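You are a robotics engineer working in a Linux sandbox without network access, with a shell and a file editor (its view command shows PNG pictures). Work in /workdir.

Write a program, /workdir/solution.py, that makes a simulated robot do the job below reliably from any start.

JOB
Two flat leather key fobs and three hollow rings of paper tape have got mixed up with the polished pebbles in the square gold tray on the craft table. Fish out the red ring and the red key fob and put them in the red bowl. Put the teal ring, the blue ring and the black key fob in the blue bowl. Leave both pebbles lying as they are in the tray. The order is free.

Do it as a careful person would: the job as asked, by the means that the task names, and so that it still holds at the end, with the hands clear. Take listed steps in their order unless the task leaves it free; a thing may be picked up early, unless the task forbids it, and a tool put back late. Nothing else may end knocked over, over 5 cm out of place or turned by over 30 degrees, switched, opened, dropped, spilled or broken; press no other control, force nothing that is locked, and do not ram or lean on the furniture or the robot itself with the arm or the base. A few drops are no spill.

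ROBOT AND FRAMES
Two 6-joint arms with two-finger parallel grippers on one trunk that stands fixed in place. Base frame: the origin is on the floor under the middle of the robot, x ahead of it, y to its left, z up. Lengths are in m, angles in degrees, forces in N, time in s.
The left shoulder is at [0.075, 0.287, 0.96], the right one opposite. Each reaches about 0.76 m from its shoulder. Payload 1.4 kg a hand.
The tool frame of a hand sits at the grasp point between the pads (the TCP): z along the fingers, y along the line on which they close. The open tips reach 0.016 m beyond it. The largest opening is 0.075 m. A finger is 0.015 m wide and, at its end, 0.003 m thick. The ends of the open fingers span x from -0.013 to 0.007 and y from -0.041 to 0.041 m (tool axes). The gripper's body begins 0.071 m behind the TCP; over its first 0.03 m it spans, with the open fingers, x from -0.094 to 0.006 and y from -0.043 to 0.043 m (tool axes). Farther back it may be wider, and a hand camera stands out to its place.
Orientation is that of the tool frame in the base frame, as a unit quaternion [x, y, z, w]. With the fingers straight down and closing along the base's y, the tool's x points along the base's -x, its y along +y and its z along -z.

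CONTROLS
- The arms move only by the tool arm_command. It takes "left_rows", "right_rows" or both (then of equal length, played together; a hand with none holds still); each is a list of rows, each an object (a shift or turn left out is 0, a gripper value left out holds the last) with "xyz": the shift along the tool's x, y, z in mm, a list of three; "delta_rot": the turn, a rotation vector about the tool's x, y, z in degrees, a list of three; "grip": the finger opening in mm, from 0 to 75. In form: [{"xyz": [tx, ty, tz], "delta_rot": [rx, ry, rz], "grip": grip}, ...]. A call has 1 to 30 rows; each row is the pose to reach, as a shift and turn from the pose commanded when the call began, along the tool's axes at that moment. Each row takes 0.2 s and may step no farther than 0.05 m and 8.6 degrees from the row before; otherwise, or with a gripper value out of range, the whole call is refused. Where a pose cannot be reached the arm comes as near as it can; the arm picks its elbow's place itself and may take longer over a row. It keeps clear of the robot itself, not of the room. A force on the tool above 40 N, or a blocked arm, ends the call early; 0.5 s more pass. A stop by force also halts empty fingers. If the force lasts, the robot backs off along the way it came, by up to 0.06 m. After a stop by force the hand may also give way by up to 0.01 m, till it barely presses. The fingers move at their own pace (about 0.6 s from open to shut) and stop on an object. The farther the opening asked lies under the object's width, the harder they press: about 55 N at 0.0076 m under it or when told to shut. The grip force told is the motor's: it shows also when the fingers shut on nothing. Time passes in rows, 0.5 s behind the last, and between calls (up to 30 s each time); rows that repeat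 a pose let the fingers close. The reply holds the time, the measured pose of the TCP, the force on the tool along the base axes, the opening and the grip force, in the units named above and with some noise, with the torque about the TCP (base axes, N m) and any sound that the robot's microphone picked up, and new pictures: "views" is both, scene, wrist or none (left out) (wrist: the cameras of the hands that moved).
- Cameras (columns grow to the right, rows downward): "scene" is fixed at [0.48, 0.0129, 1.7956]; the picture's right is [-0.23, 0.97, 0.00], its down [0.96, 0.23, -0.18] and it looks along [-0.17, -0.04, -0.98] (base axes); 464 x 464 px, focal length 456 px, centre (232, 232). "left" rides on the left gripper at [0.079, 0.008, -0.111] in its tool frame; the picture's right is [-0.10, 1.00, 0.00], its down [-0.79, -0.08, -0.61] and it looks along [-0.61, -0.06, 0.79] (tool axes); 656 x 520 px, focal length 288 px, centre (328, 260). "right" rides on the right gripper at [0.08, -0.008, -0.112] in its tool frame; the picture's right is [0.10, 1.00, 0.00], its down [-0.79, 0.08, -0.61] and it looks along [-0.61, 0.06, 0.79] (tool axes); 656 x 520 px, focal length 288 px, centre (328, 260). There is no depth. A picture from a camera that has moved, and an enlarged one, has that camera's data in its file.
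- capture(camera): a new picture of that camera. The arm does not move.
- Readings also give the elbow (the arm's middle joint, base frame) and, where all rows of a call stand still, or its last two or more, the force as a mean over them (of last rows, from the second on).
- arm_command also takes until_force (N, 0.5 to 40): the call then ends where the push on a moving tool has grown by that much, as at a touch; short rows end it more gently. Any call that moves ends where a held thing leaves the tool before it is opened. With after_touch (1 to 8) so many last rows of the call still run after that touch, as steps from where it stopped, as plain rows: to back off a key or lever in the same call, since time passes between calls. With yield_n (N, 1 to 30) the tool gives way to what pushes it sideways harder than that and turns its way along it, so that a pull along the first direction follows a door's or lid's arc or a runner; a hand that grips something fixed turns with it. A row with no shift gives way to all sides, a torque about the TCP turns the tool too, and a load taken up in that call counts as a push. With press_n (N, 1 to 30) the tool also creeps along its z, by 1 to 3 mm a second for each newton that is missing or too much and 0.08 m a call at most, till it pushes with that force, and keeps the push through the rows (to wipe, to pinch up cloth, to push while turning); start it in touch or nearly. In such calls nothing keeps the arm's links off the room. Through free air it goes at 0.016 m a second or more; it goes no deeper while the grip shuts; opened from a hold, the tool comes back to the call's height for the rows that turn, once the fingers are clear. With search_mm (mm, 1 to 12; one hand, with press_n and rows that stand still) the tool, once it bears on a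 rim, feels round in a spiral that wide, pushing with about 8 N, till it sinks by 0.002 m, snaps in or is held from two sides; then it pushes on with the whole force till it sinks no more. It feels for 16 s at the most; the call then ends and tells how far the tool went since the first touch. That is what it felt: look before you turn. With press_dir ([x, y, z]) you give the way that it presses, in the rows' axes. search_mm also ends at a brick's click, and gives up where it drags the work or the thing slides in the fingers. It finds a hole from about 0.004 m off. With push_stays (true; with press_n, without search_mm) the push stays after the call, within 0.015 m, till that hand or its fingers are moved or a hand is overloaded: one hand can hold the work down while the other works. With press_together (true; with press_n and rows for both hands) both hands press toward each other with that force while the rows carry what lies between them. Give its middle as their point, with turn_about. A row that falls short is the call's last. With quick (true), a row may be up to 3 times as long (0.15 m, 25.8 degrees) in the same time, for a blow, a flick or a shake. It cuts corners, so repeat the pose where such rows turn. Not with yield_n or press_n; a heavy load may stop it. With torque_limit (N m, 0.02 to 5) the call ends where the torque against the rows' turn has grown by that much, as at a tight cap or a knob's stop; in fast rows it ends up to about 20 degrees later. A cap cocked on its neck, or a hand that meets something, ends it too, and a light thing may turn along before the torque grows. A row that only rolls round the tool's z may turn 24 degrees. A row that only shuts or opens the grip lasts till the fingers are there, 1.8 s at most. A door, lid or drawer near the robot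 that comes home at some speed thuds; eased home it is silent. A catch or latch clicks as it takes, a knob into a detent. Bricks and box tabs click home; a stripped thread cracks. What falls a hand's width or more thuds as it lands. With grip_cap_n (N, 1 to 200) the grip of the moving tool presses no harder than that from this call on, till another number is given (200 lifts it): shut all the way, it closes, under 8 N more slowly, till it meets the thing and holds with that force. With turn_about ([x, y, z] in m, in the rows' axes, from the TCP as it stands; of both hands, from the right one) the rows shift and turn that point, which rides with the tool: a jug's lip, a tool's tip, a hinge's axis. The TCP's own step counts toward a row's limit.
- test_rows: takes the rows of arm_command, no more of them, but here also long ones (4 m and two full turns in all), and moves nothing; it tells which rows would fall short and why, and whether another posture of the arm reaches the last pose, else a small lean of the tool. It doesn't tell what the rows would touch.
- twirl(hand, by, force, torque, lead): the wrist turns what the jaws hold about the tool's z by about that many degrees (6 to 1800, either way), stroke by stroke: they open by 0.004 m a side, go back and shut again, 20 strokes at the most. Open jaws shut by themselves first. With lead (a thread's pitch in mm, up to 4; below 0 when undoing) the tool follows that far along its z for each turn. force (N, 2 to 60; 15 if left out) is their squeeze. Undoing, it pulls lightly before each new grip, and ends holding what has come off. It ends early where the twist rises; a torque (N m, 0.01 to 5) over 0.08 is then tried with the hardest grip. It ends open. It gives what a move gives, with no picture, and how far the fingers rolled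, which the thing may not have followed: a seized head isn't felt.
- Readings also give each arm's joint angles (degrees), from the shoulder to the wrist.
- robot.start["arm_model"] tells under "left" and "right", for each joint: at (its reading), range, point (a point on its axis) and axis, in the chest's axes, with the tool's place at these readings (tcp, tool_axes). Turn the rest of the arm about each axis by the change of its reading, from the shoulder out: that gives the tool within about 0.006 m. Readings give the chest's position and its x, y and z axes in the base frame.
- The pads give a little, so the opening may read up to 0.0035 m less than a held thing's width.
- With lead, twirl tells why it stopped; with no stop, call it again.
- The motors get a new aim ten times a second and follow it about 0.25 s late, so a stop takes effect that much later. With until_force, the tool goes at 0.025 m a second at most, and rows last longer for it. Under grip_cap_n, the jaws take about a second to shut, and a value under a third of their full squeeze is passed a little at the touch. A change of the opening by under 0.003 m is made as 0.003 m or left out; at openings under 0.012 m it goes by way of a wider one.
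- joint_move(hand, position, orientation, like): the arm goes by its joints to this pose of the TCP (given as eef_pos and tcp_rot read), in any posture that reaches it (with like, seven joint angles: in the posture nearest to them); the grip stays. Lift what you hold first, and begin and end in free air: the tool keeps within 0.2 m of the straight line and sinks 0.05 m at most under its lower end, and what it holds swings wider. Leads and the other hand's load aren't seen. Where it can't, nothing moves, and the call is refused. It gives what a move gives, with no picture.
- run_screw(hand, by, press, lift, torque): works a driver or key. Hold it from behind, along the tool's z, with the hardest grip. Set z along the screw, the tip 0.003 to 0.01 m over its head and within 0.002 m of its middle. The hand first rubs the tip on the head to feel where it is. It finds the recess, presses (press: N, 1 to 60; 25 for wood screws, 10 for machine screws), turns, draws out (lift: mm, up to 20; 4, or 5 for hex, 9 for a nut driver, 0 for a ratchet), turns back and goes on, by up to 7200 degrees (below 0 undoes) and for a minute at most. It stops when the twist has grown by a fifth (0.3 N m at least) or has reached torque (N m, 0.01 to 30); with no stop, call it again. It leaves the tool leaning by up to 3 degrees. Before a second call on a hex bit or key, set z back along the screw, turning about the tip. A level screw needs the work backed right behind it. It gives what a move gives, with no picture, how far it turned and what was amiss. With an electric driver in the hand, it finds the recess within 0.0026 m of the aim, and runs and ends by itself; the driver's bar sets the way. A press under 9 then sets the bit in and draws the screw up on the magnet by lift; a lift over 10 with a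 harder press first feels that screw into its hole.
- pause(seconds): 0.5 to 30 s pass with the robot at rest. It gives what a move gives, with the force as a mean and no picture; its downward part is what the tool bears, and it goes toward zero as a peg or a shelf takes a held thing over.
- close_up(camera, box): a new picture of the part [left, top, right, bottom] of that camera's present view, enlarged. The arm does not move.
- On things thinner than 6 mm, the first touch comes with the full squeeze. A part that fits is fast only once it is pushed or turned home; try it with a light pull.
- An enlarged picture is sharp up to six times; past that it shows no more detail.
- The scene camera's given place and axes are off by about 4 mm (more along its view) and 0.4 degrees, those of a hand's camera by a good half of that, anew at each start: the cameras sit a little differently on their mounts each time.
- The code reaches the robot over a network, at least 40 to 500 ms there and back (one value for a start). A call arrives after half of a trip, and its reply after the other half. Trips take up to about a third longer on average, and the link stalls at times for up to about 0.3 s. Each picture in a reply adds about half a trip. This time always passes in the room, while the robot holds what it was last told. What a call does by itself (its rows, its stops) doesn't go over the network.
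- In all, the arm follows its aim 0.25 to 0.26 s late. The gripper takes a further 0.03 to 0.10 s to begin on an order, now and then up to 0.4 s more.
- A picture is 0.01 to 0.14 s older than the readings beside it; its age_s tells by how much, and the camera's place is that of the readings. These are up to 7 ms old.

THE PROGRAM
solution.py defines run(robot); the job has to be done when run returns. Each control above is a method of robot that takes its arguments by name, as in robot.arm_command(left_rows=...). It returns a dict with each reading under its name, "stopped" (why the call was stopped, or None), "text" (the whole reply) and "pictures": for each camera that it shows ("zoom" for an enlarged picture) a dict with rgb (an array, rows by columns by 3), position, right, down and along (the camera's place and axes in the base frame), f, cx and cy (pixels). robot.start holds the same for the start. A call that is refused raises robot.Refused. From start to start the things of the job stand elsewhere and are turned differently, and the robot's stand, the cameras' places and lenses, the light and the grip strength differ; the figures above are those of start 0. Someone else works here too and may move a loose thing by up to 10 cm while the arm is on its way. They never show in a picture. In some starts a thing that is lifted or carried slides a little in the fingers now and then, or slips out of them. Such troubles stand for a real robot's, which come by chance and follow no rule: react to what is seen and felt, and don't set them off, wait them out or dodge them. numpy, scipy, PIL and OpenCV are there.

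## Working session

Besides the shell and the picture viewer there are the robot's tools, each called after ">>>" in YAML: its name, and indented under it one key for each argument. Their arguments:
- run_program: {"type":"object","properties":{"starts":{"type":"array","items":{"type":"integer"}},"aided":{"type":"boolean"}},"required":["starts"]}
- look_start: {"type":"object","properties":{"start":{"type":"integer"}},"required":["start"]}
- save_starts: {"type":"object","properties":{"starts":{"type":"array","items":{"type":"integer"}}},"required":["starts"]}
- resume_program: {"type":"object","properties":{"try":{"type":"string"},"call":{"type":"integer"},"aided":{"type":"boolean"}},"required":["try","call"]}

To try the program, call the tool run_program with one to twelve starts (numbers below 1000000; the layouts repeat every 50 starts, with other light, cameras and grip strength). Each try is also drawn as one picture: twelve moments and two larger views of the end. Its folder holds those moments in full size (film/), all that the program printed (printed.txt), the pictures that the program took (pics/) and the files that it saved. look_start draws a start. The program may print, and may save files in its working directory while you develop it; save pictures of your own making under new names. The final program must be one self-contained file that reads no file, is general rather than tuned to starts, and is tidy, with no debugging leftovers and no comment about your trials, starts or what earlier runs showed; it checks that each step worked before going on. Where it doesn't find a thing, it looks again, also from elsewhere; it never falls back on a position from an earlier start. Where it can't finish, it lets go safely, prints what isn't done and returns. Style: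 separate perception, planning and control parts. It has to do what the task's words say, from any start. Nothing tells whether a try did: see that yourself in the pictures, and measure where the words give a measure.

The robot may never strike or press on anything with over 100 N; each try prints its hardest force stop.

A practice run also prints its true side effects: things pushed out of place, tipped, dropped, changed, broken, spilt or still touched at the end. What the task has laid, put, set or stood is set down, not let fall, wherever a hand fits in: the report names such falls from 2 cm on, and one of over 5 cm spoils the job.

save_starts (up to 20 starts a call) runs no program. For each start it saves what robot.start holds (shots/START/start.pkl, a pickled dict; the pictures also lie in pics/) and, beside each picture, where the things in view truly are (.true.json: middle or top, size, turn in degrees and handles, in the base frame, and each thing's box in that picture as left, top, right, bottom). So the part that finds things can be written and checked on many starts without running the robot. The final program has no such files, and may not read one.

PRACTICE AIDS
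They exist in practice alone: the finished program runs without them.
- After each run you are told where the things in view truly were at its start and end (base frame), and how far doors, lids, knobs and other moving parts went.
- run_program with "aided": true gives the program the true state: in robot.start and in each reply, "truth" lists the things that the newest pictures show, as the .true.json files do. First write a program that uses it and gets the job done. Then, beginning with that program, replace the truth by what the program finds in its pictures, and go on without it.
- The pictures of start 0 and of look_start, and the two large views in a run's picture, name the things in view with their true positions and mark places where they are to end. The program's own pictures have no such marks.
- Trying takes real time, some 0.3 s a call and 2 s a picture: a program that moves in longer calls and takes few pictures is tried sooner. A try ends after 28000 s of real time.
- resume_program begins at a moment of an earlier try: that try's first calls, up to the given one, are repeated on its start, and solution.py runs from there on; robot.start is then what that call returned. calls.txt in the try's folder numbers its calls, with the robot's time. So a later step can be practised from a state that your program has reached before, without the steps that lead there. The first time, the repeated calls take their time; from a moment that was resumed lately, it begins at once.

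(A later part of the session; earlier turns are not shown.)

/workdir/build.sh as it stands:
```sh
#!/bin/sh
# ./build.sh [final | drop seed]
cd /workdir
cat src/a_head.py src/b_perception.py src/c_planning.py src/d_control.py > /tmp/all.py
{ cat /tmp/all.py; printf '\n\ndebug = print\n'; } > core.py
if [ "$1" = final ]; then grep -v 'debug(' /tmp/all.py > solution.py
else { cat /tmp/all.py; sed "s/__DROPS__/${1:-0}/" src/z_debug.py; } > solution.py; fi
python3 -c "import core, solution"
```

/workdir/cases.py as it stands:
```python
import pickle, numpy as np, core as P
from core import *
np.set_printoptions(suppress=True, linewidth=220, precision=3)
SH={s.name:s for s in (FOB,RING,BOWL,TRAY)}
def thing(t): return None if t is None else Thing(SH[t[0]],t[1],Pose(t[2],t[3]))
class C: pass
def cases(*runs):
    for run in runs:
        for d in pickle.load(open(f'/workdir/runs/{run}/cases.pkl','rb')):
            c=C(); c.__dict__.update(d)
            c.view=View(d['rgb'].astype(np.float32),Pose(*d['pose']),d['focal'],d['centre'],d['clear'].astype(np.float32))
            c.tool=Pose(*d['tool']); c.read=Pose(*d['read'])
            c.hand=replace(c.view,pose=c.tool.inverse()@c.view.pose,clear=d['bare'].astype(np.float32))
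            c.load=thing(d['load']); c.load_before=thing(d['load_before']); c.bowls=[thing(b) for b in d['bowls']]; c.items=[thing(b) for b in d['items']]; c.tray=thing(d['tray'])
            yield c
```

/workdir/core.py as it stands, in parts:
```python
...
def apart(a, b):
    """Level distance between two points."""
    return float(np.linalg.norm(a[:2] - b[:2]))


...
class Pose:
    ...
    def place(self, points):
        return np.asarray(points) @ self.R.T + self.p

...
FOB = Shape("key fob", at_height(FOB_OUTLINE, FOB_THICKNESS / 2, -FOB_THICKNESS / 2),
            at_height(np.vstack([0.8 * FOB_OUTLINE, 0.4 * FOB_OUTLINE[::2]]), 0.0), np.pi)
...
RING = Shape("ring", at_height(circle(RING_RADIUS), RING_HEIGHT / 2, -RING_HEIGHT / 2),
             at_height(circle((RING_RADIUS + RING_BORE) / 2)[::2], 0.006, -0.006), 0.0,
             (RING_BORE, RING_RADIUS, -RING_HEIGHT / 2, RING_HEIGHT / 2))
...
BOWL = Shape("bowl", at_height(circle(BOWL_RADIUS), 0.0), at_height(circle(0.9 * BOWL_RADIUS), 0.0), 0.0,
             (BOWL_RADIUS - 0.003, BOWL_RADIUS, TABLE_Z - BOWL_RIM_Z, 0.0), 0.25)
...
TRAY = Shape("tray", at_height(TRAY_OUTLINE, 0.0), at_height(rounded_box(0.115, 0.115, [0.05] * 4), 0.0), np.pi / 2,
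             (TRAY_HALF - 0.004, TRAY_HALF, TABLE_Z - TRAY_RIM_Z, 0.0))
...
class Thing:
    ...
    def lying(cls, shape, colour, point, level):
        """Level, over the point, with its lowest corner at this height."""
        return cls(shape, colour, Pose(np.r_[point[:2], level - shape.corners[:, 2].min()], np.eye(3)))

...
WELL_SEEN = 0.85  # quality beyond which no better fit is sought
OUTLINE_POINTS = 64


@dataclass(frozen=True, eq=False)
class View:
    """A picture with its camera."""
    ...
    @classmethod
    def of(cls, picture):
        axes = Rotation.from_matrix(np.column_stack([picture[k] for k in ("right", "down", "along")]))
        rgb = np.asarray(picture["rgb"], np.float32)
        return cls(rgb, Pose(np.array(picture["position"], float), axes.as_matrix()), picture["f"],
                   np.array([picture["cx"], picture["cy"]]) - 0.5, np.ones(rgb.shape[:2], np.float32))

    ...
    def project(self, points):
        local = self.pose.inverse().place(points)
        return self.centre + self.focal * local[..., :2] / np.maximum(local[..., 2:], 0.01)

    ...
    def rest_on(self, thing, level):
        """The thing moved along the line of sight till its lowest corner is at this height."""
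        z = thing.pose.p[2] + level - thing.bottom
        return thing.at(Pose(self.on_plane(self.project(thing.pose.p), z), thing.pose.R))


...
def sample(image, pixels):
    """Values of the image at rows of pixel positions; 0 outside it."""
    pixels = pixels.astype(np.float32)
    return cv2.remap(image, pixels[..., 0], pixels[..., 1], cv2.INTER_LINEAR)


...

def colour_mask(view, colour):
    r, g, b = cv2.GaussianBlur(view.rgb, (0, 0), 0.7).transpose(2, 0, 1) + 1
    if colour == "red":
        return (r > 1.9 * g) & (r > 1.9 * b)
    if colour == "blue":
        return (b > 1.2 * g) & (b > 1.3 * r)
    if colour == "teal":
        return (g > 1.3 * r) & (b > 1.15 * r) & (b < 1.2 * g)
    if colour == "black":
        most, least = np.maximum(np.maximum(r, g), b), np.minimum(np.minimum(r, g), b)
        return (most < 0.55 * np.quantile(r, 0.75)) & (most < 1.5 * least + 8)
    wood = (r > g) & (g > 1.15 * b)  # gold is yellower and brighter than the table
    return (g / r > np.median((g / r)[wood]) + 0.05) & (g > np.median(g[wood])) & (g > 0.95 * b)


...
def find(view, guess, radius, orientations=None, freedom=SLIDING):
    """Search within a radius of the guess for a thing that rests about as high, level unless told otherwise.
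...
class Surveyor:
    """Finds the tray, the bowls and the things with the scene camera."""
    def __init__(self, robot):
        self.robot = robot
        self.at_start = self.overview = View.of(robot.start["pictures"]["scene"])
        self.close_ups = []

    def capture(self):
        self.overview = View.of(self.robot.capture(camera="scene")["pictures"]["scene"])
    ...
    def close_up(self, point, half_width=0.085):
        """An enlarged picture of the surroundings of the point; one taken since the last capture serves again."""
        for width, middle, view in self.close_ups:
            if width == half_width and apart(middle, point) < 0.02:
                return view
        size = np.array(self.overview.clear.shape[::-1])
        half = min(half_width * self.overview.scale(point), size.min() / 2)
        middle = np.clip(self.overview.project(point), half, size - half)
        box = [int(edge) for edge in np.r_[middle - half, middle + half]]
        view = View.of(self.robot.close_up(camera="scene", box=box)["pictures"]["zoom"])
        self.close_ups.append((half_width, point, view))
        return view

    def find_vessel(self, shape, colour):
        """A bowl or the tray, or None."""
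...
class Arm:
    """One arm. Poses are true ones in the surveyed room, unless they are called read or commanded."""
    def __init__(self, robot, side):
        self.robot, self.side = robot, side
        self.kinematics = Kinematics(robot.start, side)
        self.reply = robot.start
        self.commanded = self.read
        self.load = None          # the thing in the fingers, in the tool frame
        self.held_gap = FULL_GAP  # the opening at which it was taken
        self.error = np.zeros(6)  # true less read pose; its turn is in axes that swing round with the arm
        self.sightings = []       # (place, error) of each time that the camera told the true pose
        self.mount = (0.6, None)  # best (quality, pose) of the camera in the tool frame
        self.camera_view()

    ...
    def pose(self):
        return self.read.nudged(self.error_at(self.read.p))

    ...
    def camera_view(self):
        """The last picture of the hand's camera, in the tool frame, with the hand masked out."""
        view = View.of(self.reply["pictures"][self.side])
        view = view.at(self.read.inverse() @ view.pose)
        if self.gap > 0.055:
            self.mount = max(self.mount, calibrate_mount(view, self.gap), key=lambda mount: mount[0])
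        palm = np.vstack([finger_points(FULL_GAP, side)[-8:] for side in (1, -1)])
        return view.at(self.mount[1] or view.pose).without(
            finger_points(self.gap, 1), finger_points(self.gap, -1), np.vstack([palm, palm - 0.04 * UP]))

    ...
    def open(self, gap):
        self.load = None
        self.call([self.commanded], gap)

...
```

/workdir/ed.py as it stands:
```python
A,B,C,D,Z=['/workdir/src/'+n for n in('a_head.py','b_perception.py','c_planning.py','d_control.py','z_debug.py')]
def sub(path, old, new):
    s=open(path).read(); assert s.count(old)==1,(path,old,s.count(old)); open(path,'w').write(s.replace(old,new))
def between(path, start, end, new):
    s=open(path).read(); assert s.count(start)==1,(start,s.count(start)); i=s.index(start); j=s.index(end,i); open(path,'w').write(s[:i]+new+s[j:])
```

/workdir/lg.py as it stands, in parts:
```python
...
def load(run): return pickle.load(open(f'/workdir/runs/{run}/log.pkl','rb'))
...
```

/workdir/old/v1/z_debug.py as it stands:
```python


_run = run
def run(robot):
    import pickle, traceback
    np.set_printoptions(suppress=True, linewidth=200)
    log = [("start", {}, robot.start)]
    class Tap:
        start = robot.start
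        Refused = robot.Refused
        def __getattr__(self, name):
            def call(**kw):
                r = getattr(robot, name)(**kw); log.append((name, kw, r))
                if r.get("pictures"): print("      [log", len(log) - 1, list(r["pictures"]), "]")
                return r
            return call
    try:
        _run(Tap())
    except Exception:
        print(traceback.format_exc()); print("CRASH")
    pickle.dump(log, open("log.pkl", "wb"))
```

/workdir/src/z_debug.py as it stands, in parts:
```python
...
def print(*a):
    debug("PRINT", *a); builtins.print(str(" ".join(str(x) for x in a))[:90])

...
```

>>> save_starts:
  starts: [50,51,52,53,54,55,56,57,58,59,60,61,62,63,64,65,66,67,68,69]

```text
shots/50: start.pkl, pics/000_scene.true.json, pics/000_right.true.json, pics/000_left.true.json
shots/51: start.pkl, pics/000_scene.true.json, pics/000_right.true.json, pics/000_left.true.json
shots/52: start.pkl, pics/000_scene.true.json, pics/000_right.true.json, pics/000_left.true.json
shots/53: start.pkl, pics/000_scene.true.json, pics/000_right.true.json, pics/000_left.true.json
shots/54: start.pkl, pics/000_scene.true.json, pics/000_right.true.json, pics/000_left.true.json
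shots/55: start.pkl, pics/000_scene.true.json, pics/000_right.true.json, pics/000_left.true.json
shots/56: start.pkl, pics/000_scene.true.json, pics/000_right.true.json, pics/000_left.true.json
shots/57: start.pkl, pics/000_scene.true.json, pics/000_right.true.json, pics/000_left.true.json
shots/58: start.pkl, pics/000_scene.true.json, pics/000_right.true.json, pics/000_left.true.json
shots/59: start.pkl, pics/000_scene.true.json, pics/000_right.true.json, pics/000_left.true.json
shots/60: start.pkl, pics/000_scene.true.json, pics/000_right.true.json, pics/000_left.true.json
shots/61: start.pkl, pics/000_scene.true.json, pics/000_right.true.json, pics/000_left.true.json
shots/62: start.pkl, pics/000_scene.true.json, pics/000_right.true.json, pics/000_left.true.json
shots/63: start.pkl, pics/000_scene.true.json, pics/000_right.true.json, pics/000_left.true.json
shots/64: start.pkl, pics/000_scene.true.json, pics/000_right.true.json, pics/000_left.true.json
shots/65: start.pkl, pics/000_scene.true.json, pics/000_right.true.json, pics/000_left.true.json
shots/66: start.pkl, pics/000_scene.true.json, pics/000_right.true.json, pics/000_left.true.json
shots/67: start.pkl, pics/000_scene.true.json, pics/000_right.true.json, pics/000_left.true.json
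shots/68: start.pkl, pics/000_scene.true.json, pics/000_right.true.json, pics/000_left.true.json
shots/69: start.pkl, pics/000_scene.true.json, pics/000_right.true.json, pics/000_left.true.json
```

>>> save_starts:
  starts: [100,101,102,103,104,105,106,107,108,109,110,111,112,113,114,115,116,117,118,119]

```text
shots/100: start.pkl, pics/000_scene.true.json, pics/000_right.true.json, pics/000_left.true.json
shots/101: start.pkl, pics/000_scene.true.json, pics/000_right.true.json, pics/000_left.true.json
shots/102: start.pkl, pics/000_scene.true.json, pics/000_right.true.json, pics/000_left.true.json
shots/103: start.pkl, pics/000_scene.true.json, pics/000_right.true.json, pics/000_left.true.json
shots/104: start.pkl, pics/000_scene.true.json, pics/000_right.true.json, pics/000_left.true.json
shots/105: start.pkl, pics/000_scene.true.json, pics/000_right.true.json, pics/000_left.true.json
shots/106: start.pkl, pics/000_scene.true.json, pics/000_right.true.json, pics/000_left.true.json
shots/107: start.pkl, pics/000_scene.true.json, pics/000_right.true.json, pics/000_left.true.json
shots/108: start.pkl, pics/000_scene.true.json, pics/000_right.true.json, pics/000_left.true.json
shots/109: start.pkl, pics/000_scene.true.json, pics/000_right.true.json, pics/000_left.true.json
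shots/110: start.pkl, pics/000_scene.true.json, pics/000_right.true.json, pics/000_left.true.json
shots/111: start.pkl, pics/000_scene.true.json, pics/000_right.true.json, pics/000_left.true.json
shots/112: start.pkl, pics/000_scene.true.json, pics/000_right.true.json, pics/000_left.true.json
shots/113: start.pkl, pics/000_scene.true.json, pics/000_right.true.json, pics/000_left.true.json
shots/114: start.pkl, pics/000_scene.true.json, pics/000_right.true.json, pics/000_left.true.json
shots/115: start.pkl, pics/000_scene.true.json, pics/000_right.true.json, pics/000_left.true.json
shots/116: start.pkl, pics/000_scene.true.json, pics/000_right.true.json, pics/000_left.true.json
shots/117: start.pkl, pics/000_scene.true.json, pics/000_right.true.json, pics/000_left.true.json
shots/118: start.pkl, pics/000_scene.true.json, pics/000_right.true.json, pics/000_left.true.json
shots/119: start.pkl, pics/000_scene.true.json, pics/000_right.true.json, pics/000_left.true.json
```

>>> save_starts:
  starts: [70150,70151,70152,70153,70154,70155,70156,70157,70158,70159,70160,70161,70162,70163,70164,70165,70166,70167,70168,70169]

```text
shots/70150: start.pkl, pics/000_scene.true.json, pics/000_right.true.json, pics/000_left.true.json
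shots/70151: start.pkl, pics/000_scene.true.json, pics/000_right.true.json, pics/000_left.true.json
shots/70152: start.pkl, pics/000_scene.true.json, pics/000_right.true.json, pics/000_left.true.json
shots/70153: start.pkl, pics/000_scene.true.json, pics/000_right.true.json, pics/000_left.true.json
shots/70154: start.pkl, pics/000_scene.true.json, pics/000_right.true.json, pics/000_left.true.json
shots/70155: start.pkl, pics/000_scene.true.json, pics/000_right.true.json, pics/000_left.true.json
shots/70156: start.pkl, pics/000_scene.true.json, pics/000_right.true.json, pics/000_left.true.json
shots/70157: start.pkl, pics/000_scene.true.json, pics/000_right.true.json, pics/000_left.true.json
shots/70158: start.pkl, pics/000_scene.true.json, pics/000_right.true.json, pics/000_left.true.json
shots/70159: start.pkl, pics/000_scene.true.json, pics/000_right.true.json, pics/000_left.true.json
shots/70160: start.pkl, pics/000_scene.true.json, pics/000_right.true.json, pics/000_left.true.json
shots/70161: start.pkl, pics/000_scene.true.json, pics/000_right.true.json, pics/000_left.true.json
shots/70162: start.pkl, pics/000_scene.true.json, pics/000_right.true.json, pics/000_left.true.json
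shots/70163: start.pkl, pics/000_scene.true.json, pics/000_right.true.json, pics/000_left.true.json
shots/70164: start.pkl, pics/000_scene.true.json, pics/000_right.true.json, pics/000_left.true.json
shots/70165: start.pkl, pics/000_scene.true.json, pics/000_right.true.json, pics/000_left.true.json
shots/70166: start.pkl, pics/000_scene.true.json, pics/000_right.true.json, pics/000_left.true.json
shots/70167: start.pkl, pics/000_scene.true.json, pics/000_right.true.json, pics/000_left.true.json
shots/70168: start.pkl, pics/000_scene.true.json, pics/000_right.true.json, pics/000_left.true.json
shots/70169: start.pkl, pics/000_scene.true.json, pics/000_right.true.json, pics/000_left.true.json
```

```bash
cd /workdir && ls shots/50 shots/50/pics; cat colstat.py | head -50; python3 -c "
import json;d=json.load(open('/workdir/shots/50/pics/000_scene.true.json'));print(json.dumps(d)[:900])"
```

```text
shots/50:
pics
start.pkl

shots/50/pics:
000_left.json
000_left.png
000_left.true.json
000_right.json
000_right.png
000_right.true.json
000_scene.json
000_scene.png
000_scene.true.json
import json,pickle,numpy as np,cv2
names=['ringR','bowlR','ringT','bowlB','ringB','fobK','fobR']
def proj(p,X):
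    d=np.asarray(X)-p['position']; z=d@p['along']
    return np.stack([p['cx']+p['f']*(d@p['right'])/z,p['cy']+p['f']*(d@p['down'])/z],-1)
tiles=[]
for i in range(20):
    s=pickle.load(open(f'shots/{i}/start.pkl','rb'))
    t=json.load(open(f'shots/{i}/pics/000_scene.true.json'))['things']
    p=s['pictures']['scene']; im=p['rgb']
    out=[]
    for n,th in zip(names,t):
        l,tp,r,b=th['box']; c=im[tp:b+1,l:r+1].reshape(-1,3).astype(float)
        R,G,B=c.T
        sc={'R':R-np.maximum(G,B),'T':np.minimum(G,B)-R,'B':B-np.maximum(R,G),'K':-c.sum(1)}[n[-1]]
        k=sc>=np.quantile(sc,0.85)
        out.append('%s %s'%(n,np.median(c[k],0).astype(int)))
    tr=[th for th in t if 'tray' in th['name']][0]
    u=proj(p,np.array(tr['centre'])+[0.09,0.09,-0.018]).astype(int)
    off=np.mean([proj(p,th['centre'])-[(th['box'][0]+th['box'][2])/2,(th['box'][1]+th['box'][3])/2] for th in t[:7]],0)
    print(i,' '.join(out),'tray',im[u[1],u[0]],'off',off.round(1))
# wrist pictures
for b in (0,10):
    W=np.zeros((260*4,328*5,3),np.uint8)
    for i in range(10):
        s=pickle.load(open(f'shots/{b+i}/start.pkl','rb'))
        for j,c in enumerate(('left','right')):
            k=2*(i//5)+j
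            W[260*k:260*k+260,328*(i%5):328*(i%5)+328]=cv2.resize(s['pictures'][c]['rgb'],(328,260),interpolation=cv2.INTER_AREA)
    cv2.imwrite(f'view/w{b}.png',W[...,::-1])
{"time_s": 0.0, "things": [{"name": "paper tape roll", "centre": [0.475, -0.05, 0.812], "size": [0.044, 0.044, 0.016], "yaw": 90.0, "tilt": 0, "foot_top_z": [0.804, 0.82], "box": [188, 317, 210, 339]}, {"name": "cat bowl", "centre": [0.359, -0.287, 0.82], "size": [0.12, 0.117, 0.041], "yaw": -4.0, "tilt": 0, "foot_top_z": [0.8, 0.841], "box": [78, 218, 135, 273]}, {"name": "paper tape roll", "centre": [0.475, 0.055, 0.812], "size": [0.044, 0.044, 0.016], "yaw": 90.0, "tilt": 0, "foot_top_z": [0.804, 0.82], "box": [237, 331, 259, 353]}, {"name": "cat bowl", "centre": [0.494, 0.244, 0.82], "size": [0.12, 0.117, 0.041], "yaw": 0.0, "tilt": 0, "foot_top_z": [0.8, 0.841], "box": [308, 345, 368, 408]}, {"name": "paper tape roll", "centre": [0.36, 0.0, 0.812], "size": [0.044, 0.044, 0.016], "yaw": 90.0, "tilt": 0, "foot_top_z": [0.804, 0.82], "box": [226, 271, 247, 293]}, {"name": "leather key 
```

```bash
cd /workdir && cat > t22.py <<'E'
# colour margins and detection in start pictures
from cases import *; import svy, sys, json, os
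P.debug=lambda *a:None
K=[(RING,'red'),(BOWL,'red'),(RING,'teal'),(BOWL,'blue'),(RING,'blue'),(FOB,'black'),(FOB,'red')]
for n in sys.argv[1:]:
    s=pickle.load(open(f'shots/{n}/start.pkl','rb')); T=json.load(open(f'shots/{n}/pics/000_scene.true.json'))['things']
    cam=svy.Cam((0,s,[],s)); sv=Surveyor(cam)
    tr=[t for t in T if 'tray' in t['name']]
    if not tr or len(T)<7 or [t['name'][:3] for t in T[:7]]!=['pap','cat','pap','cat','pap','lea','lea']: print(n,'partly hidden',[t['name'][:3] for t in T[:7]]); continue
    tray=sv.find_vessel(TRAY,'gold'); mid=np.array(tr[0]['centre'])
    v=sv.close_up(mid,0.19); out=[]
    for (sh,c),t in zip(K,T):
        if sh is BOWL: continue
        q,it=find(v,Thing.lying(sh,c,mid,.804),0.17); it=v.rest_on(it,.804)
        r,g,b=np.median(sample(v.rgb,v.project(it.pose.place(sh.core))[None])[0],0)+1
        m={'red':min(r/g,r/b)/1.9,'blue':min(b/g/1.2,b/r/1.3),'teal':min(g/r/1.3,b/r/1.15,1.2*g/b),'black':min(.55*np.quantile(v.rgb[...,0],.75)/max(r,g,b),(1.5*min(r,g,b)+8)/max(r,g,b))}[c]
        out.append(f"{c[:3]} q{q:.2f} m{m:.2f} d{1e3*apart(it.pose.p,np.array(t['centre'])):.0f}")
    print(n,'tray',None if tray is None else round(1e3*apart(tray.pose.p,mid)),' | '.join(out),'mount',[round(float(Arm(cam,sd).mount[0]),2) for sd in('left','right')],flush=True)
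E
(python3 t22.py $(seq 50 69) $(seq 100 109) > /tmp/o1 2>&1 & python3 t22.py $(seq 110 119) $(seq 70150 70169) > /tmp/o2 2>&1; wait); cat /tmp/o1 /tmp/o2
```

```text
50 tray 3 red q0.99 m1.34 d3 | tea q1.00 m1.26 d3 | blu q0.93 m1.18 d3 | bla q1.00 m1.28 d3 | red q1.00 m1.35 d3 mount [0.94, 1.0]
51 tray None red q1.00 m1.24 d8 | tea q0.88 m1.12 d9 | blu q0.99 m1.24 d9 | bla q1.00 m1.19 d9 | red q1.00 m1.46 d8 mount [1.0, 1.0]
52 tray 6 red q0.90 m1.22 d6 | tea q0.83 m1.06 d6 | blu q0.88 m1.05 d6 | bla q0.93 m1.08 d6 | red q1.00 m1.33 d6 mount [1.0, 1.0]
53 tray 7 red q0.83 m1.38 d6 | tea q0.80 m1.19 d5 | blu q0.98 m1.15 d6 | bla q1.00 m1.18 d5 | red q1.00 m1.52 d6 mount [0.98, 0.94]
54 tray 3 red q0.89 m1.40 d3 | tea q0.87 m1.29 d2 | blu q0.90 m1.17 d3 | bla q1.00 m1.11 d2 | red q1.00 m1.40 d3 mount [1.0, 1.0]
55 tray 17 red q0.97 m1.27 d16 | tea q1.00 m1.19 d16 | blu q0.81 m1.26 d17 | bla q1.00 m1.29 d16 | red q1.00 m1.34 d17 mount [1.0, 0.98]
56 tray 11 red q0.90 m1.31 d12 | tea q0.83 m1.21 d12 | blu q1.00 m1.16 d11 | bla q1.00 m1.22 d11 | red q1.00 m1.39 d12 mount [1.0, 0.98]
57 tray 7 red q1.00 m1.34 d8 | tea q0.99 m1.21 d7 | blu q0.94 m1.17 d8 | bla q1.00 m1.22 d7 | red q1.00 m1.41 d8 mount [0.98, 0.96]
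58 tray 16 red q0.95 m1.35 d16 | tea q0.92 m1.22 d17 | blu q0.92 m1.28 d16 | bla q1.00 m1.42 d16 | red q1.00 m1.38 d16 mount [1.0, 0.96]
59 tray None red q0.88 m1.27 d11 | tea q0.85 m1.12 d12 | blu q0.91 m1.25 d11 | bla q1.00 m1.23 d11 | red q1.00 m1.56 d10 mount [0.94, 1.0]
60 tray 13 red q0.88 m1.22 d14 | tea q0.81 m1.18 d14 | blu q1.00 m1.14 d13 | bla q1.00 m1.28 d14 | red q1.00 m1.43 d13 mount [0.98, 0.94]
61 tray 7 red q0.97 m1.28 d5 | tea q1.00 m1.22 d5 | blu q1.00 m1.18 d6 | bla q1.00 m1.25 d6 | red q1.00 m1.35 d6 mount [1.0, 0.98]
62 tray 4 red q0.95 m1.22 d4 | tea q1.00 m1.22 d5 | blu q1.00 m1.21 d4 | bla q1.00 m1.34 d5 | red q1.00 m1.37 d3 mount [0.98, 1.0]
63 tray 5 red q1.00 m1.30 d6 | tea q0.98 m1.27 d6 | blu q0.85 m1.16 d6 | bla q0.97 m1.19 d6 | red q1.00 m1.29 d6 mount [0.96, 0.98]
64 tray 7 red q0.94 m1.22 d8 | tea q0.93 m1.25 d8 | blu q0.94 m1.19 d7 | bla q1.00 m1.20 d7 | red q1.00 m1.29 d7 mount [1.0, 0.98]
65 tray 8 red q0.97 m1.10 d8 | tea q0.42 m0.98 d9 | blu q0.00 m0.21 d119 | bla q0.97 m1.02 d8 | red q1.00 m1.35 d8 mount [0.96, 0.98]
66 tray 4 red q0.98 m1.41 d4 | tea q0.88 m1.24 d4 | blu q0.88 m1.19 d4 | bla q1.00 m1.14 d4 | red q1.00 m1.42 d4 mount [0.98, 1.0]
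67 tray 4 red q0.92 m1.26 d5 | tea q0.88 m1.20 d5 | blu q0.83 m1.17 d4 | bla q1.00 m1.15 d4 | red q1.00 m1.31 d4 mount [0.98, 1.0]
68 tray 10 red q0.90 m1.41 d10 | tea q0.88 m1.30 d10 | blu q0.97 m1.20 d10 | bla q1.00 m1.23 d9 | red q1.00 m1.45 d10 mount [0.98, 0.92]
69 tray 6 red q0.96 m1.18 d8 | tea q0.90 m1.07 d8 | blu q0.84 m1.06 d8 | bla q0.92 m1.07 d7 | red q1.00 m1.32 d8 mount [1.0, 1.0]
100 tray 4 red q0.92 m1.45 d4 | tea q0.94 m1.26 d4 | blu q0.92 m1.33 d3 | bla q1.00 m1.34 d3 | red q1.00 m1.58 d4 mount [0.94, 0.96]
101 tray 3 red q1.00 m1.47 d4 | tea q1.00 m1.25 d3 | blu q0.84 m1.30 d4 | bla q1.00 m1.25 d4 | red q1.00 m1.60 d4 mount [1.0, 1.0]
102 tray 1 red q0.82 m1.24 d1 | tea q0.83 m1.20 d1 | blu q0.88 m1.12 d1 | bla q1.00 m1.15 d1 | red q1.00 m1.31 d1 mount [1.0, 1.0]
103 tray 3 red q0.90 m1.26 d2 | tea q1.00 m1.23 d2 | blu q0.92 m1.20 d2 | bla q1.00 m1.22 d3 | red q1.00 m1.34 d2 mount [1.0, 0.96]
104 tray 4 red q0.86 m1.13 d5 | tea q0.83 m1.17 d4 | blu q0.89 m1.11 d5 | bla q1.00 m1.22 d4 | red q1.00 m1.23 d5 mount [1.0, 1.0]
105 tray 10 red q0.87 m1.17 d9 | tea q0.56 m1.01 d9 | blu q0.85 m1.15 d10 | bla q0.99 m1.14 d10 | red q1.00 m1.34 d9 mount [0.92, 0.98]
106 tray 5 red q0.90 m1.25 d4 | tea q0.83 m1.15 d5 | blu q0.90 m1.17 d5 | bla q1.00 m1.20 d5 | red q1.00 m1.36 d5 mount [1.0, 1.0]
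107 tray 9 red q0.93 m1.47 d8 | tea q0.93 m1.25 d8 | blu q0.85 m1.20 d8 | bla q1.00 m1.26 d8 | red q1.00 m1.55 d8 mount [0.98, 1.0]
108 tray 4 red q0.96 m1.24 d4 | tea q1.00 m1.11 d4 | blu q0.97 m1.12 d4 | bla q1.00 m1.16 d4 | red q1.00 m1.31 d4 mount [0.96, 1.0]
109 tray 3 red q0.82 m1.37 d3 | tea q0.90 m1.22 d3 | blu q0.90 m1.20 d3 | bla q1.00 m1.22 d3 | red q1.00 m1.50 d3 mount [0.98, 1.0]
110 tray 9 red q1.00 m1.31 d9 | tea q1.00 m1.25 d9 | blu q0.97 m1.15 d9 | bla q1.00 m1.12 d9 | red q1.00 m1.33 d9 mount [0.98, 0.98]
111 tray 7 red q0.90 m1.41 d7 | tea q0.83 m1.29 d7 | blu q1.00 m1.22 d8 | bla q1.00 m1.28 d7 | red q1.00 m1.46 d8 mount [1.0, 1.0]
112 tray 6 red q0.85 m1.33 d6 | tea q0.97 m1.27 d6 | blu q0.88 m1.16 d6 | bla q1.00 m1.07 d6 | red q1.00 m1.35 d6 mount [0.83, 1.0]
113 tray 2 red q0.81 m1.25 d2 | tea q0.97 m1.12 d2 | blu q0.85 m1.08 d2 | bla q1.00 m1.18 d2 | red q1.00 m1.33 d3 mount [1.0, 1.0]
114 tray 2 red q0.91 m1.38 d3 | tea q0.92 m1.23 d3 | blu q0.83 m1.28 d3 | bla q1.00 m1.35 d3 | red q1.00 m1.51 d3 mount [0.98, 1.0]
115 tray 9 red q1.00 m1.32 d10 | tea q1.00 m1.22 d9 | blu q0.97 m1.08 d10 | bla q1.00 m1.15 d10 | red q1.00 m1.34 d10 mount [0.96, 0.94]
116 tray 2 red q0.94 m1.36 d2 | tea q0.95 m1.26 d2 | blu q0.86 m1.23 d2 | bla q1.00 m1.29 d2 | red q1.00 m1.45 d2 mount [0.98, 1.0]
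117 tray 0 red q0.87 m1.44 d1 | tea q0.89 m1.18 d1 | blu q0.98 m1.15 d1 | bla q1.00 m1.08 d1 | red q1.00 m1.50 d1 mount [1.0, 0.98]
118 tray 10 red q0.93 m1.34 d10 | tea q0.85 m1.24 d10 | blu q0.86 m1.23 d9 | bla q1.00 m1.29 d9 | red q1.00 m1.37 d10 mount [1.0, 1.0]
119 tray 4 red q0.92 m1.29 d3 | tea q0.82 m1.11 d3 | blu q0.81 m1.13 d3 | bla q1.00 m1.18 d4 | red q1.00 m1.45 d3 mount [1.0, 1.0]
70150 tray 1 red q0.81 m1.23 d1 | tea q0.88 m1.15 d0 | blu q0.88 m1.23 d1 | bla q1.00 m1.22 d1 | red q1.00 m1.33 d1 mount [1.0, 0.96]
70151 tray 4 red q0.98 m1.37 d4 | tea q0.85 m1.22 d4 | blu q0.88 m1.35 d3 | bla q1.00 m1.46 d4 | red q1.00 m1.41 d3 mount [1.0, 1.0]
70152 tray 7 red q0.85 m1.31 d7 | tea q0.88 m1.12 d7 | blu q0.87 m1.03 d7 | bla q0.73 m1.01 d7 | red q0.97 m1.31 d7 mount [0.98, 0.96]
70153 tray 13 red q0.92 m1.26 d13 | tea q0.84 m1.18 d13 | blu q0.90 m1.15 d12 | bla q1.00 m1.17 d13 | red q1.00 m1.33 d13 mount [0.98, 0.98]
70154 tray 6 red q0.88 m1.42 d6 | tea q0.94 m1.24 d6 | blu q0.88 m1.27 d5 | bla q1.00 m1.35 d5 | red q1.00 m1.49 d5 mount [1.0, 0.98]
70155 tray 2 red q0.82 m1.28 d2 | tea q0.85 m1.27 d3 | blu q0.93 m1.19 d2 | bla q1.00 m1.34 d2 | red q1.00 m1.36 d2 mount [0.96, 1.0]
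70156 tray 11 red q0.84 m1.33 d11 | tea q1.00 m1.22 d11 | blu q0.84 m1.19 d11 | bla q1.00 m1.12 d11 | red q1.00 m1.36 d11 mount [0.96, 1.0]
70157 tray 6 red q0.98 m1.37 d7 | tea q0.93 m1.21 d6 | blu q0.85 m1.17 d7 | bla q1.00 m1.11 d7 | red q1.00 m1.38 d7 mount [0.96, 0.96]
70158 tray 3 red q0.83 m1.23 d3 | tea q0.76 m1.06 d4 | blu q0.59 m0.97 d3 | bla q1.00 m1.14 d4 | red q1.00 m1.31 d3 mount [0.9, 0.98]
70159 tray 8 red q0.96 m1.34 d8 | tea q0.92 m1.16 d8 | blu q0.81 m1.14 d8 | bla q1.00 m1.19 d8 | red q1.00 m1.47 d8 mount [0.98, 0.98]
70160 tray 6 red q1.00 m1.32 d7 | tea q0.99 m1.14 d6 | blu q0.96 m1.14 d6 | bla q1.00 m1.20 d6 | red q1.00 m1.39 d7 mount [1.0, 1.0]
70161 tray 5 red q0.90 m1.39 d5 | tea q0.97 m1.21 d5 | blu q0.85 m1.15 d5 | bla q1.00 m1.16 d4 | red q1.00 m1.40 d5 mount [1.0, 0.98]
70162 tray 3 red q0.94 m1.33 d3 | tea q0.78 m1.30 d3 | blu q0.83 m1.22 d2 | bla q1.00 m1.33 d3 | red q1.00 m1.43 d3 mount [0.94, 0.98]
70163 tray 2 red q0.92 m1.22 d1 | tea q0.93 m1.28 d2 | blu q0.90 m1.21 d2 | bla q0.86 m1.51 d2 | red q1.00 m1.32 d1 mount [1.0, 0.98]
70164 tray 5 red q0.92 m1.05 d8 | tea q0.88 m1.17 d7 | blu q0.93 m1.34 d7 | bla q1.00 m1.41 d7 | red q1.00 m1.07 d8 mount [0.98, 0.96]
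70165 tray 5 red q0.85 m1.33 d6 | tea q0.85 m1.17 d5 | blu q0.89 m1.09 d5 | bla q1.00 m1.10 d4 | red q1.00 m1.36 d6 mount [0.92, 1.0]
70166 tray 10 red q0.86 m1.22 d10 | tea q0.98 m1.26 d9 | blu q0.85 m1.18 d10 | bla q1.00 m1.21 d10 | red q1.00 m1.26 d10 mount [0.98, 1.0]
70167 tray 6 red q1.00 m1.40 d7 | tea q0.83 m1.25 d7 | blu q0.87 m1.26 d7 | bla q1.00 m1.27 d7 | red q1.00 m1.39 d7 mount [1.0, 0.98]
70168 tray 5 red q0.87 m1.45 d5 | tea q0.95 m1.27 d5 | blu q0.92 m1.24 d5 | bla q1.00 m1.19 d5 | red q1.00 m1.56 d5 mount [0.98, 0.96]
70169 tray None red q0.94 m1.29 d2 | tea q0.94 m1.27 d2 | blu q0.94 m1.26 d2 | bla q1.00 m1.45 d2 | red q1.00 m1.45 d3 mount [1.0, 1.0]
```

```bash
cd /workdir && python3 - <<'E'
from PIL import Image
ns=[65,105,70158,70152,70164,51,59,70169]
S=Image.new('RGB',(464*4,464*2))
for i,n in enumerate(ns): S.paste(Image.open(f'shots/{n}/pics/000_scene.png').convert('RGB'),((i%4)*464,(i//4)*464))
S.save('/tmp/a.png')
import pickle,json,numpy as np
S=Image.new('RGB',(464*4,464*2))
for i,n in enumerate(ns):
    T=json.load(open(f'shots/{n}/pics/000_scene.true.json'))['things']; b=[t for t in T if 'tray' in t['name']][0]['box']
    im=Image.fromarray(np.asarray(pickle.load(open(f'shots/{n}/start.pkl','rb'))['pictures']['scene']['rgb']).astype(np.uint8))
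    S.paste(im.crop((b[0]-8,b[1]-8,b[2]+8,b[3]+8)).resize((464,464),Image.BICUBIC),((i%4)*464,(i//4)*464))
S.save('/tmp/b.png')
E
```

```text
(no output)
```

View /tmp/a.png

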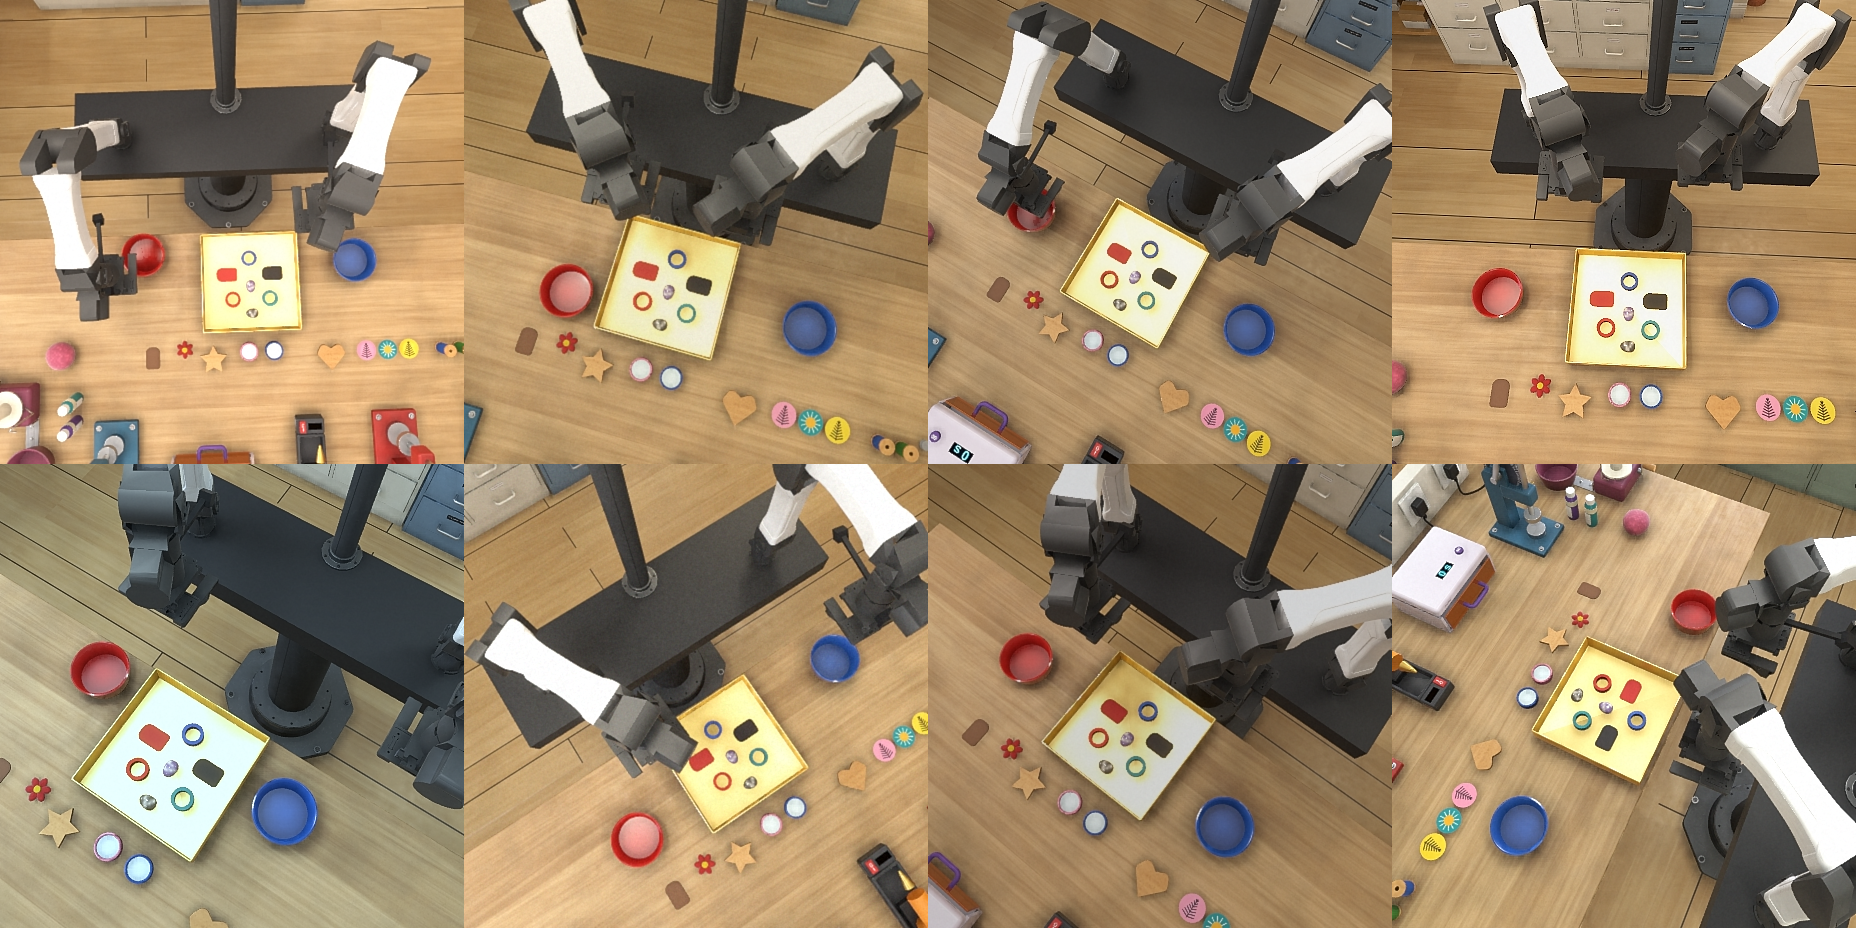

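View /tmp/b.png

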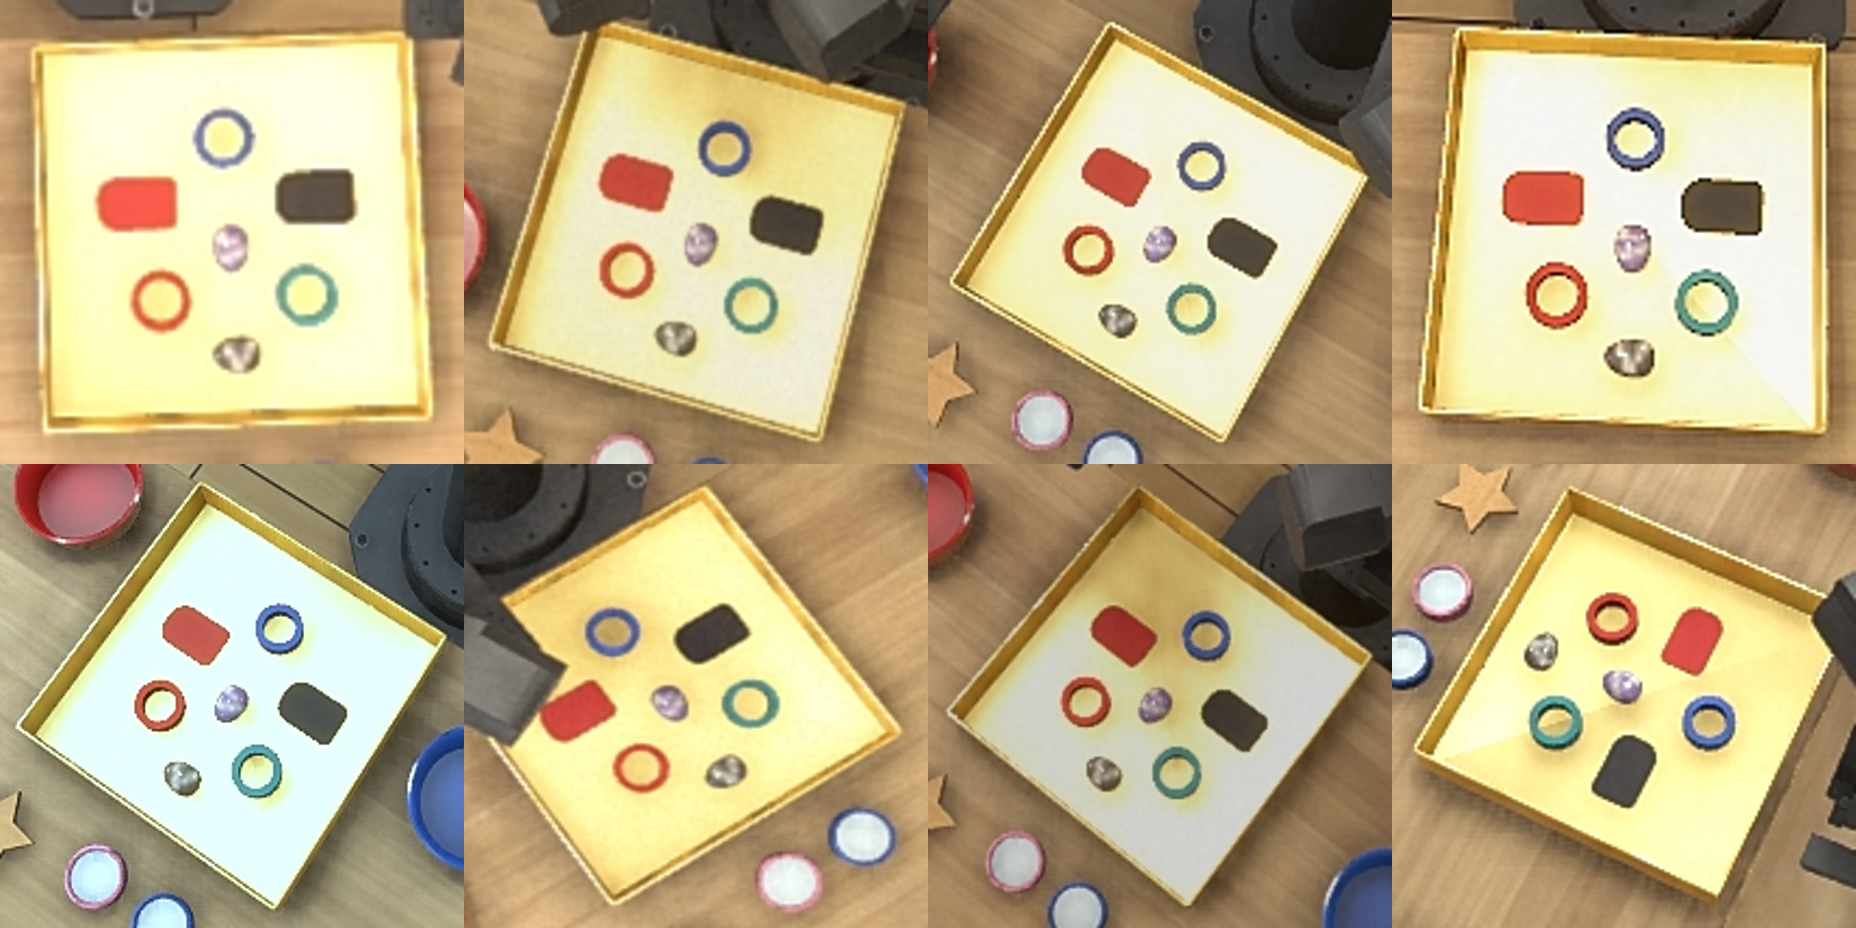

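```bash
cd /workdir && cat > t23.py <<'E'
from cases import *; import os, json
rows=[]
for n in sorted(map(int,os.listdir('shots'))):
    s=pickle.load(open(f'shots/{n}/start.pkl','rb')); out=[n]
    for c in ('scene','left','right'):
        im=cv2.GaussianBlur(np.asarray(s['pictures'][c]['rgb'],np.float32),(0,0),1.5)+1; r,g,b=im.transpose(2,0,1)
        m=(g>1.1*b)&(r>0.9*g)&(r<1.6*g)&(g<1.8*b)&(r>70)&(r<245)
        out+=[np.median((g/r)[m]),np.median((b/r)[m]),np.median(r[m]),m.mean()]
    rows.append(out)
R=np.array(rows); np.set_printoptions(precision=2,linewidth=200)
for k,c in enumerate(('scene','left','right')):
    for j,w in enumerate(('g/r','b/r','r','share')):
        x=R[:,1+4*k+j]; o=np.argsort(x); print(c,w,np.quantile(x,[0,.05,.5,.95,1]),'low',R[o[:4],0].astype(int),'high',R[o[::-1][:4],0].astype(int))
print(np.corrcoef(R[:,[1,5,9,2,6,10]].T))
pickle.dump(R,open('/tmp/casts.pkl','wb'))
E
python3 t23.py
```

```text
scene g/r [0.77 0.79 0.82 0.86 0.94] low [117  11 101  52] high [70164     9 70166    18]
scene b/r [0.52 0.54 0.58 0.63 0.74] low [117   0  53  52] high [70164     9    12 70166]
scene r [142.96 159.76 184.87 204.18 208.16] low [115 112  59  18] high [ 58  65 118   0]
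scene share [0.47 0.55 0.65 0.74 0.77] low [58  8 17 10] high [ 53 117   0  69]
left g/r [0.73 0.77 0.82 0.85 0.88] low [114  65  55  12] high [ 60   7 109   2]
left b/r [0.5  0.53 0.57 0.62 0.66] low [  114    65 70152    12] high [60  7 58  2]
left r [140.69 158.24 182.32 198.1  214.78] low [70158    12 70162     7] high [   10     1    61 70151]
left share [0.47 0.53 0.64 0.72 0.76] low [ 66  55 104   5] high [ 14  52  54 107]
right g/r [0.76 0.77 0.81 0.85 0.87] low [ 59  13 100  68] high [    7 70164    63 70155]
right b/r [0.51 0.53 0.58 0.64 0.66] low [ 13  59  68 100] high [    7    63    60 70164]
right r [141.58 153.32 178.4  204.84 214.96] low [70168     0    18 70162] high [    8     5 70155    15]
right share [0.4  0.51 0.62 0.69 0.76] low [   19    13     1 70163] high [  106    54 70152    57]
[[1.   0.12 0.32 0.93 0.17 0.29]
 [0.12 1.   0.25 0.11 0.93 0.29]
 [0.32 0.25 1.   0.31 0.32 0.92]
 [0.93 0.11 0.31 1.   0.25 0.36]
 [0.17 0.93 0.32 0.25 1.   0.44]
 [0.29 0.29 0.92 0.36 0.44 1.  ]]
```

```bash
cd /workdir && python3 - <<'E'
from ed import *
sub(B,'''    def of(cls, picture):
        axes = Rotation.from_matrix(np.column_stack([picture[k] for k in ("right", "down", "along")]))
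        rgb = np.asarray(picture["rgb"], np.float32)
''','''    def of(cls, picture, gains):
        axes = Rotation.from_matrix(np.column_stack([picture[k] for k in ("right", "down", "along")]))
        rgb = np.asarray(picture["rgb"], np.float32) * gains
''')
sub(B,'''def colour_mask(view, colour):
''','''def white_balance(picture):
    """Gains that take a camera's colour cast out, from a picture that shows mostly the wooden table and floor."""
    pixels = cv2.GaussianBlur(np.asarray(picture["rgb"], np.float32), (0, 0), 1.5).reshape(-1, 3) + 1
    r, g, b = pixels.T
    wood = pixels[(1.1 * b < g) & (g < 1.8 * b) & (0.9 * g < r) & (r < 1.6 * g) & (70 < r) & (r < 245)]
    gains = WOOD / np.median(wood / wood[:, :1], axis=0) if len(wood) > 0.2 * len(pixels) else np.ones(3)
    return (gains / gains.mean()).astype(np.float32)


def colour_mask(view, colour):
''')
sub(B,'OUTLINE_POINTS = 64\n','OUTLINE_POINTS = 64\nWOOD = np.array([1.0, 0.82, 0.58])  # red, green and blue in neutral light\n')
sub(B,'''        self.at_start = self.overview = View.of(robot.start["pictures"]["scene"])
''','''        self.gains = white_balance(robot.start["pictures"]["scene"])
        self.at_start = self.overview = View.of(robot.start["pictures"]["scene"], self.gains)
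''')
sub(B,'["pictures"]["scene"])\n        self.close_ups = []\n\n    def close_up','["pictures"]["scene"], self.gains)\n        self.close_ups = []\n\n    def close_up')
sub(B,'["pictures"]["zoom"])','["pictures"]["zoom"], self.gains)')
sub(D,'View.of(self.reply["pictures"][self.side])','View.of(self.reply["pictures"][self.side], self.gains)')
sub(D,'''        self.reply = robot.start
''','''        self.gains = white_balance(robot.start["pictures"][side])
        self.reply = robot.start
''')
E
./build.sh 0; grep -n 'View.of' src/*.py
(python3 t22.py $(seq 50 69) $(seq 100 109) > /tmp/o1 2>&1 & python3 t22.py $(seq 110 119) $(seq 70150 70169) > /tmp/o2 2>&1; wait); cat /tmp/o1 /tmp/o2 | grep -e None -e 'm1.0' -e 'm0' -e 'q0\.[0-7]'
```

```text
src/b_perception.py:450:        self.at_start = self.overview = View.of(robot.start["pictures"]["scene"], self.gains)
src/b_perception.py:454:        self.overview = View.of(self.robot.capture(camera="scene")["pictures"]["scene"], self.gains)
src/b_perception.py:466:        view = View.of(self.robot.close_up(camera="scene", box=box)["pictures"]["zoom"], self.gains)
src/d_control.py:74:        view = View.of(self.reply["pictures"][self.side], self.gains)
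51 tray None red q1.00 m1.24 d8 | tea q0.88 m1.11 d9 | blu q0.99 m1.23 d8 | bla q1.00 m1.18 d9 | red q1.00 m1.46 d8 mount [1.0, 1.0]
65 tray 8 red q0.82 m1.06 d8 | tea q0.71 m1.02 d9 | blu q0.10 m0.95 d8 | bla q1.00 m1.07 d8 | red q1.00 m1.31 d8 mount [0.94, 0.98]
69 tray 6 red q0.96 m1.18 d8 | tea q0.90 m1.08 d8 | blu q0.83 m1.07 d8 | bla q0.93 m1.07 d8 | red q1.00 m1.32 d8 mount [1.0, 1.0]
104 tray 4 red q0.88 m1.18 d5 | tea q0.83 m1.10 d4 | blu q0.90 m1.07 d5 | bla q1.00 m1.14 d4 | red q1.00 m1.29 d5 mount [1.0, 1.0]
105 tray 10 red q0.87 m1.16 d9 | tea q0.81 m1.06 d9 | blu q0.84 m1.18 d10 | bla q1.00 m1.19 d10 | red q1.00 m1.32 d9 mount [0.92, 0.98]
112 tray 6 red q0.85 m1.31 d6 | tea q0.97 m1.27 d6 | blu q0.88 m1.18 d6 | bla q1.00 m1.09 d6 | red q1.00 m1.34 d6 mount [0.83, 1.0]
115 tray None red q1.00 m1.35 d10 | tea q1.00 m1.20 d9 | blu q0.96 m1.12 d10 | bla q1.00 m1.16 d10 | red q1.00 m1.36 d10 mount [0.96, 0.94]
70152 tray 7 red q0.85 m1.27 d7 | tea q0.88 m1.17 d7 | blu q0.88 m1.10 d7 | bla q0.95 m1.07 d7 | red q0.98 m1.28 d7 mount [0.98, 0.96]
70158 tray 3 red q0.83 m1.23 d3 | tea q0.69 m1.05 d4 | blu q0.49 m0.96 d3 | bla q0.99 m1.13 d4 | red q1.00 m1.31 d3 mount [0.88, 0.98]
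70162 tray 3 red q0.95 m1.37 d3 | tea q0.78 m1.30 d3 | blu q0.83 m1.22 d2 | bla q1.00 m1.29 d3 | red q1.00 m1.48 d3 mount [0.94, 0.98]
70169 tray None red q0.94 m1.32 d2 | tea q0.94 m1.29 d2 | blu q0.93 m1.22 d2 | bla q1.00 m1.38 d2 | red q1.00 m1.49 d3 mount [1.0, 1.0]
```

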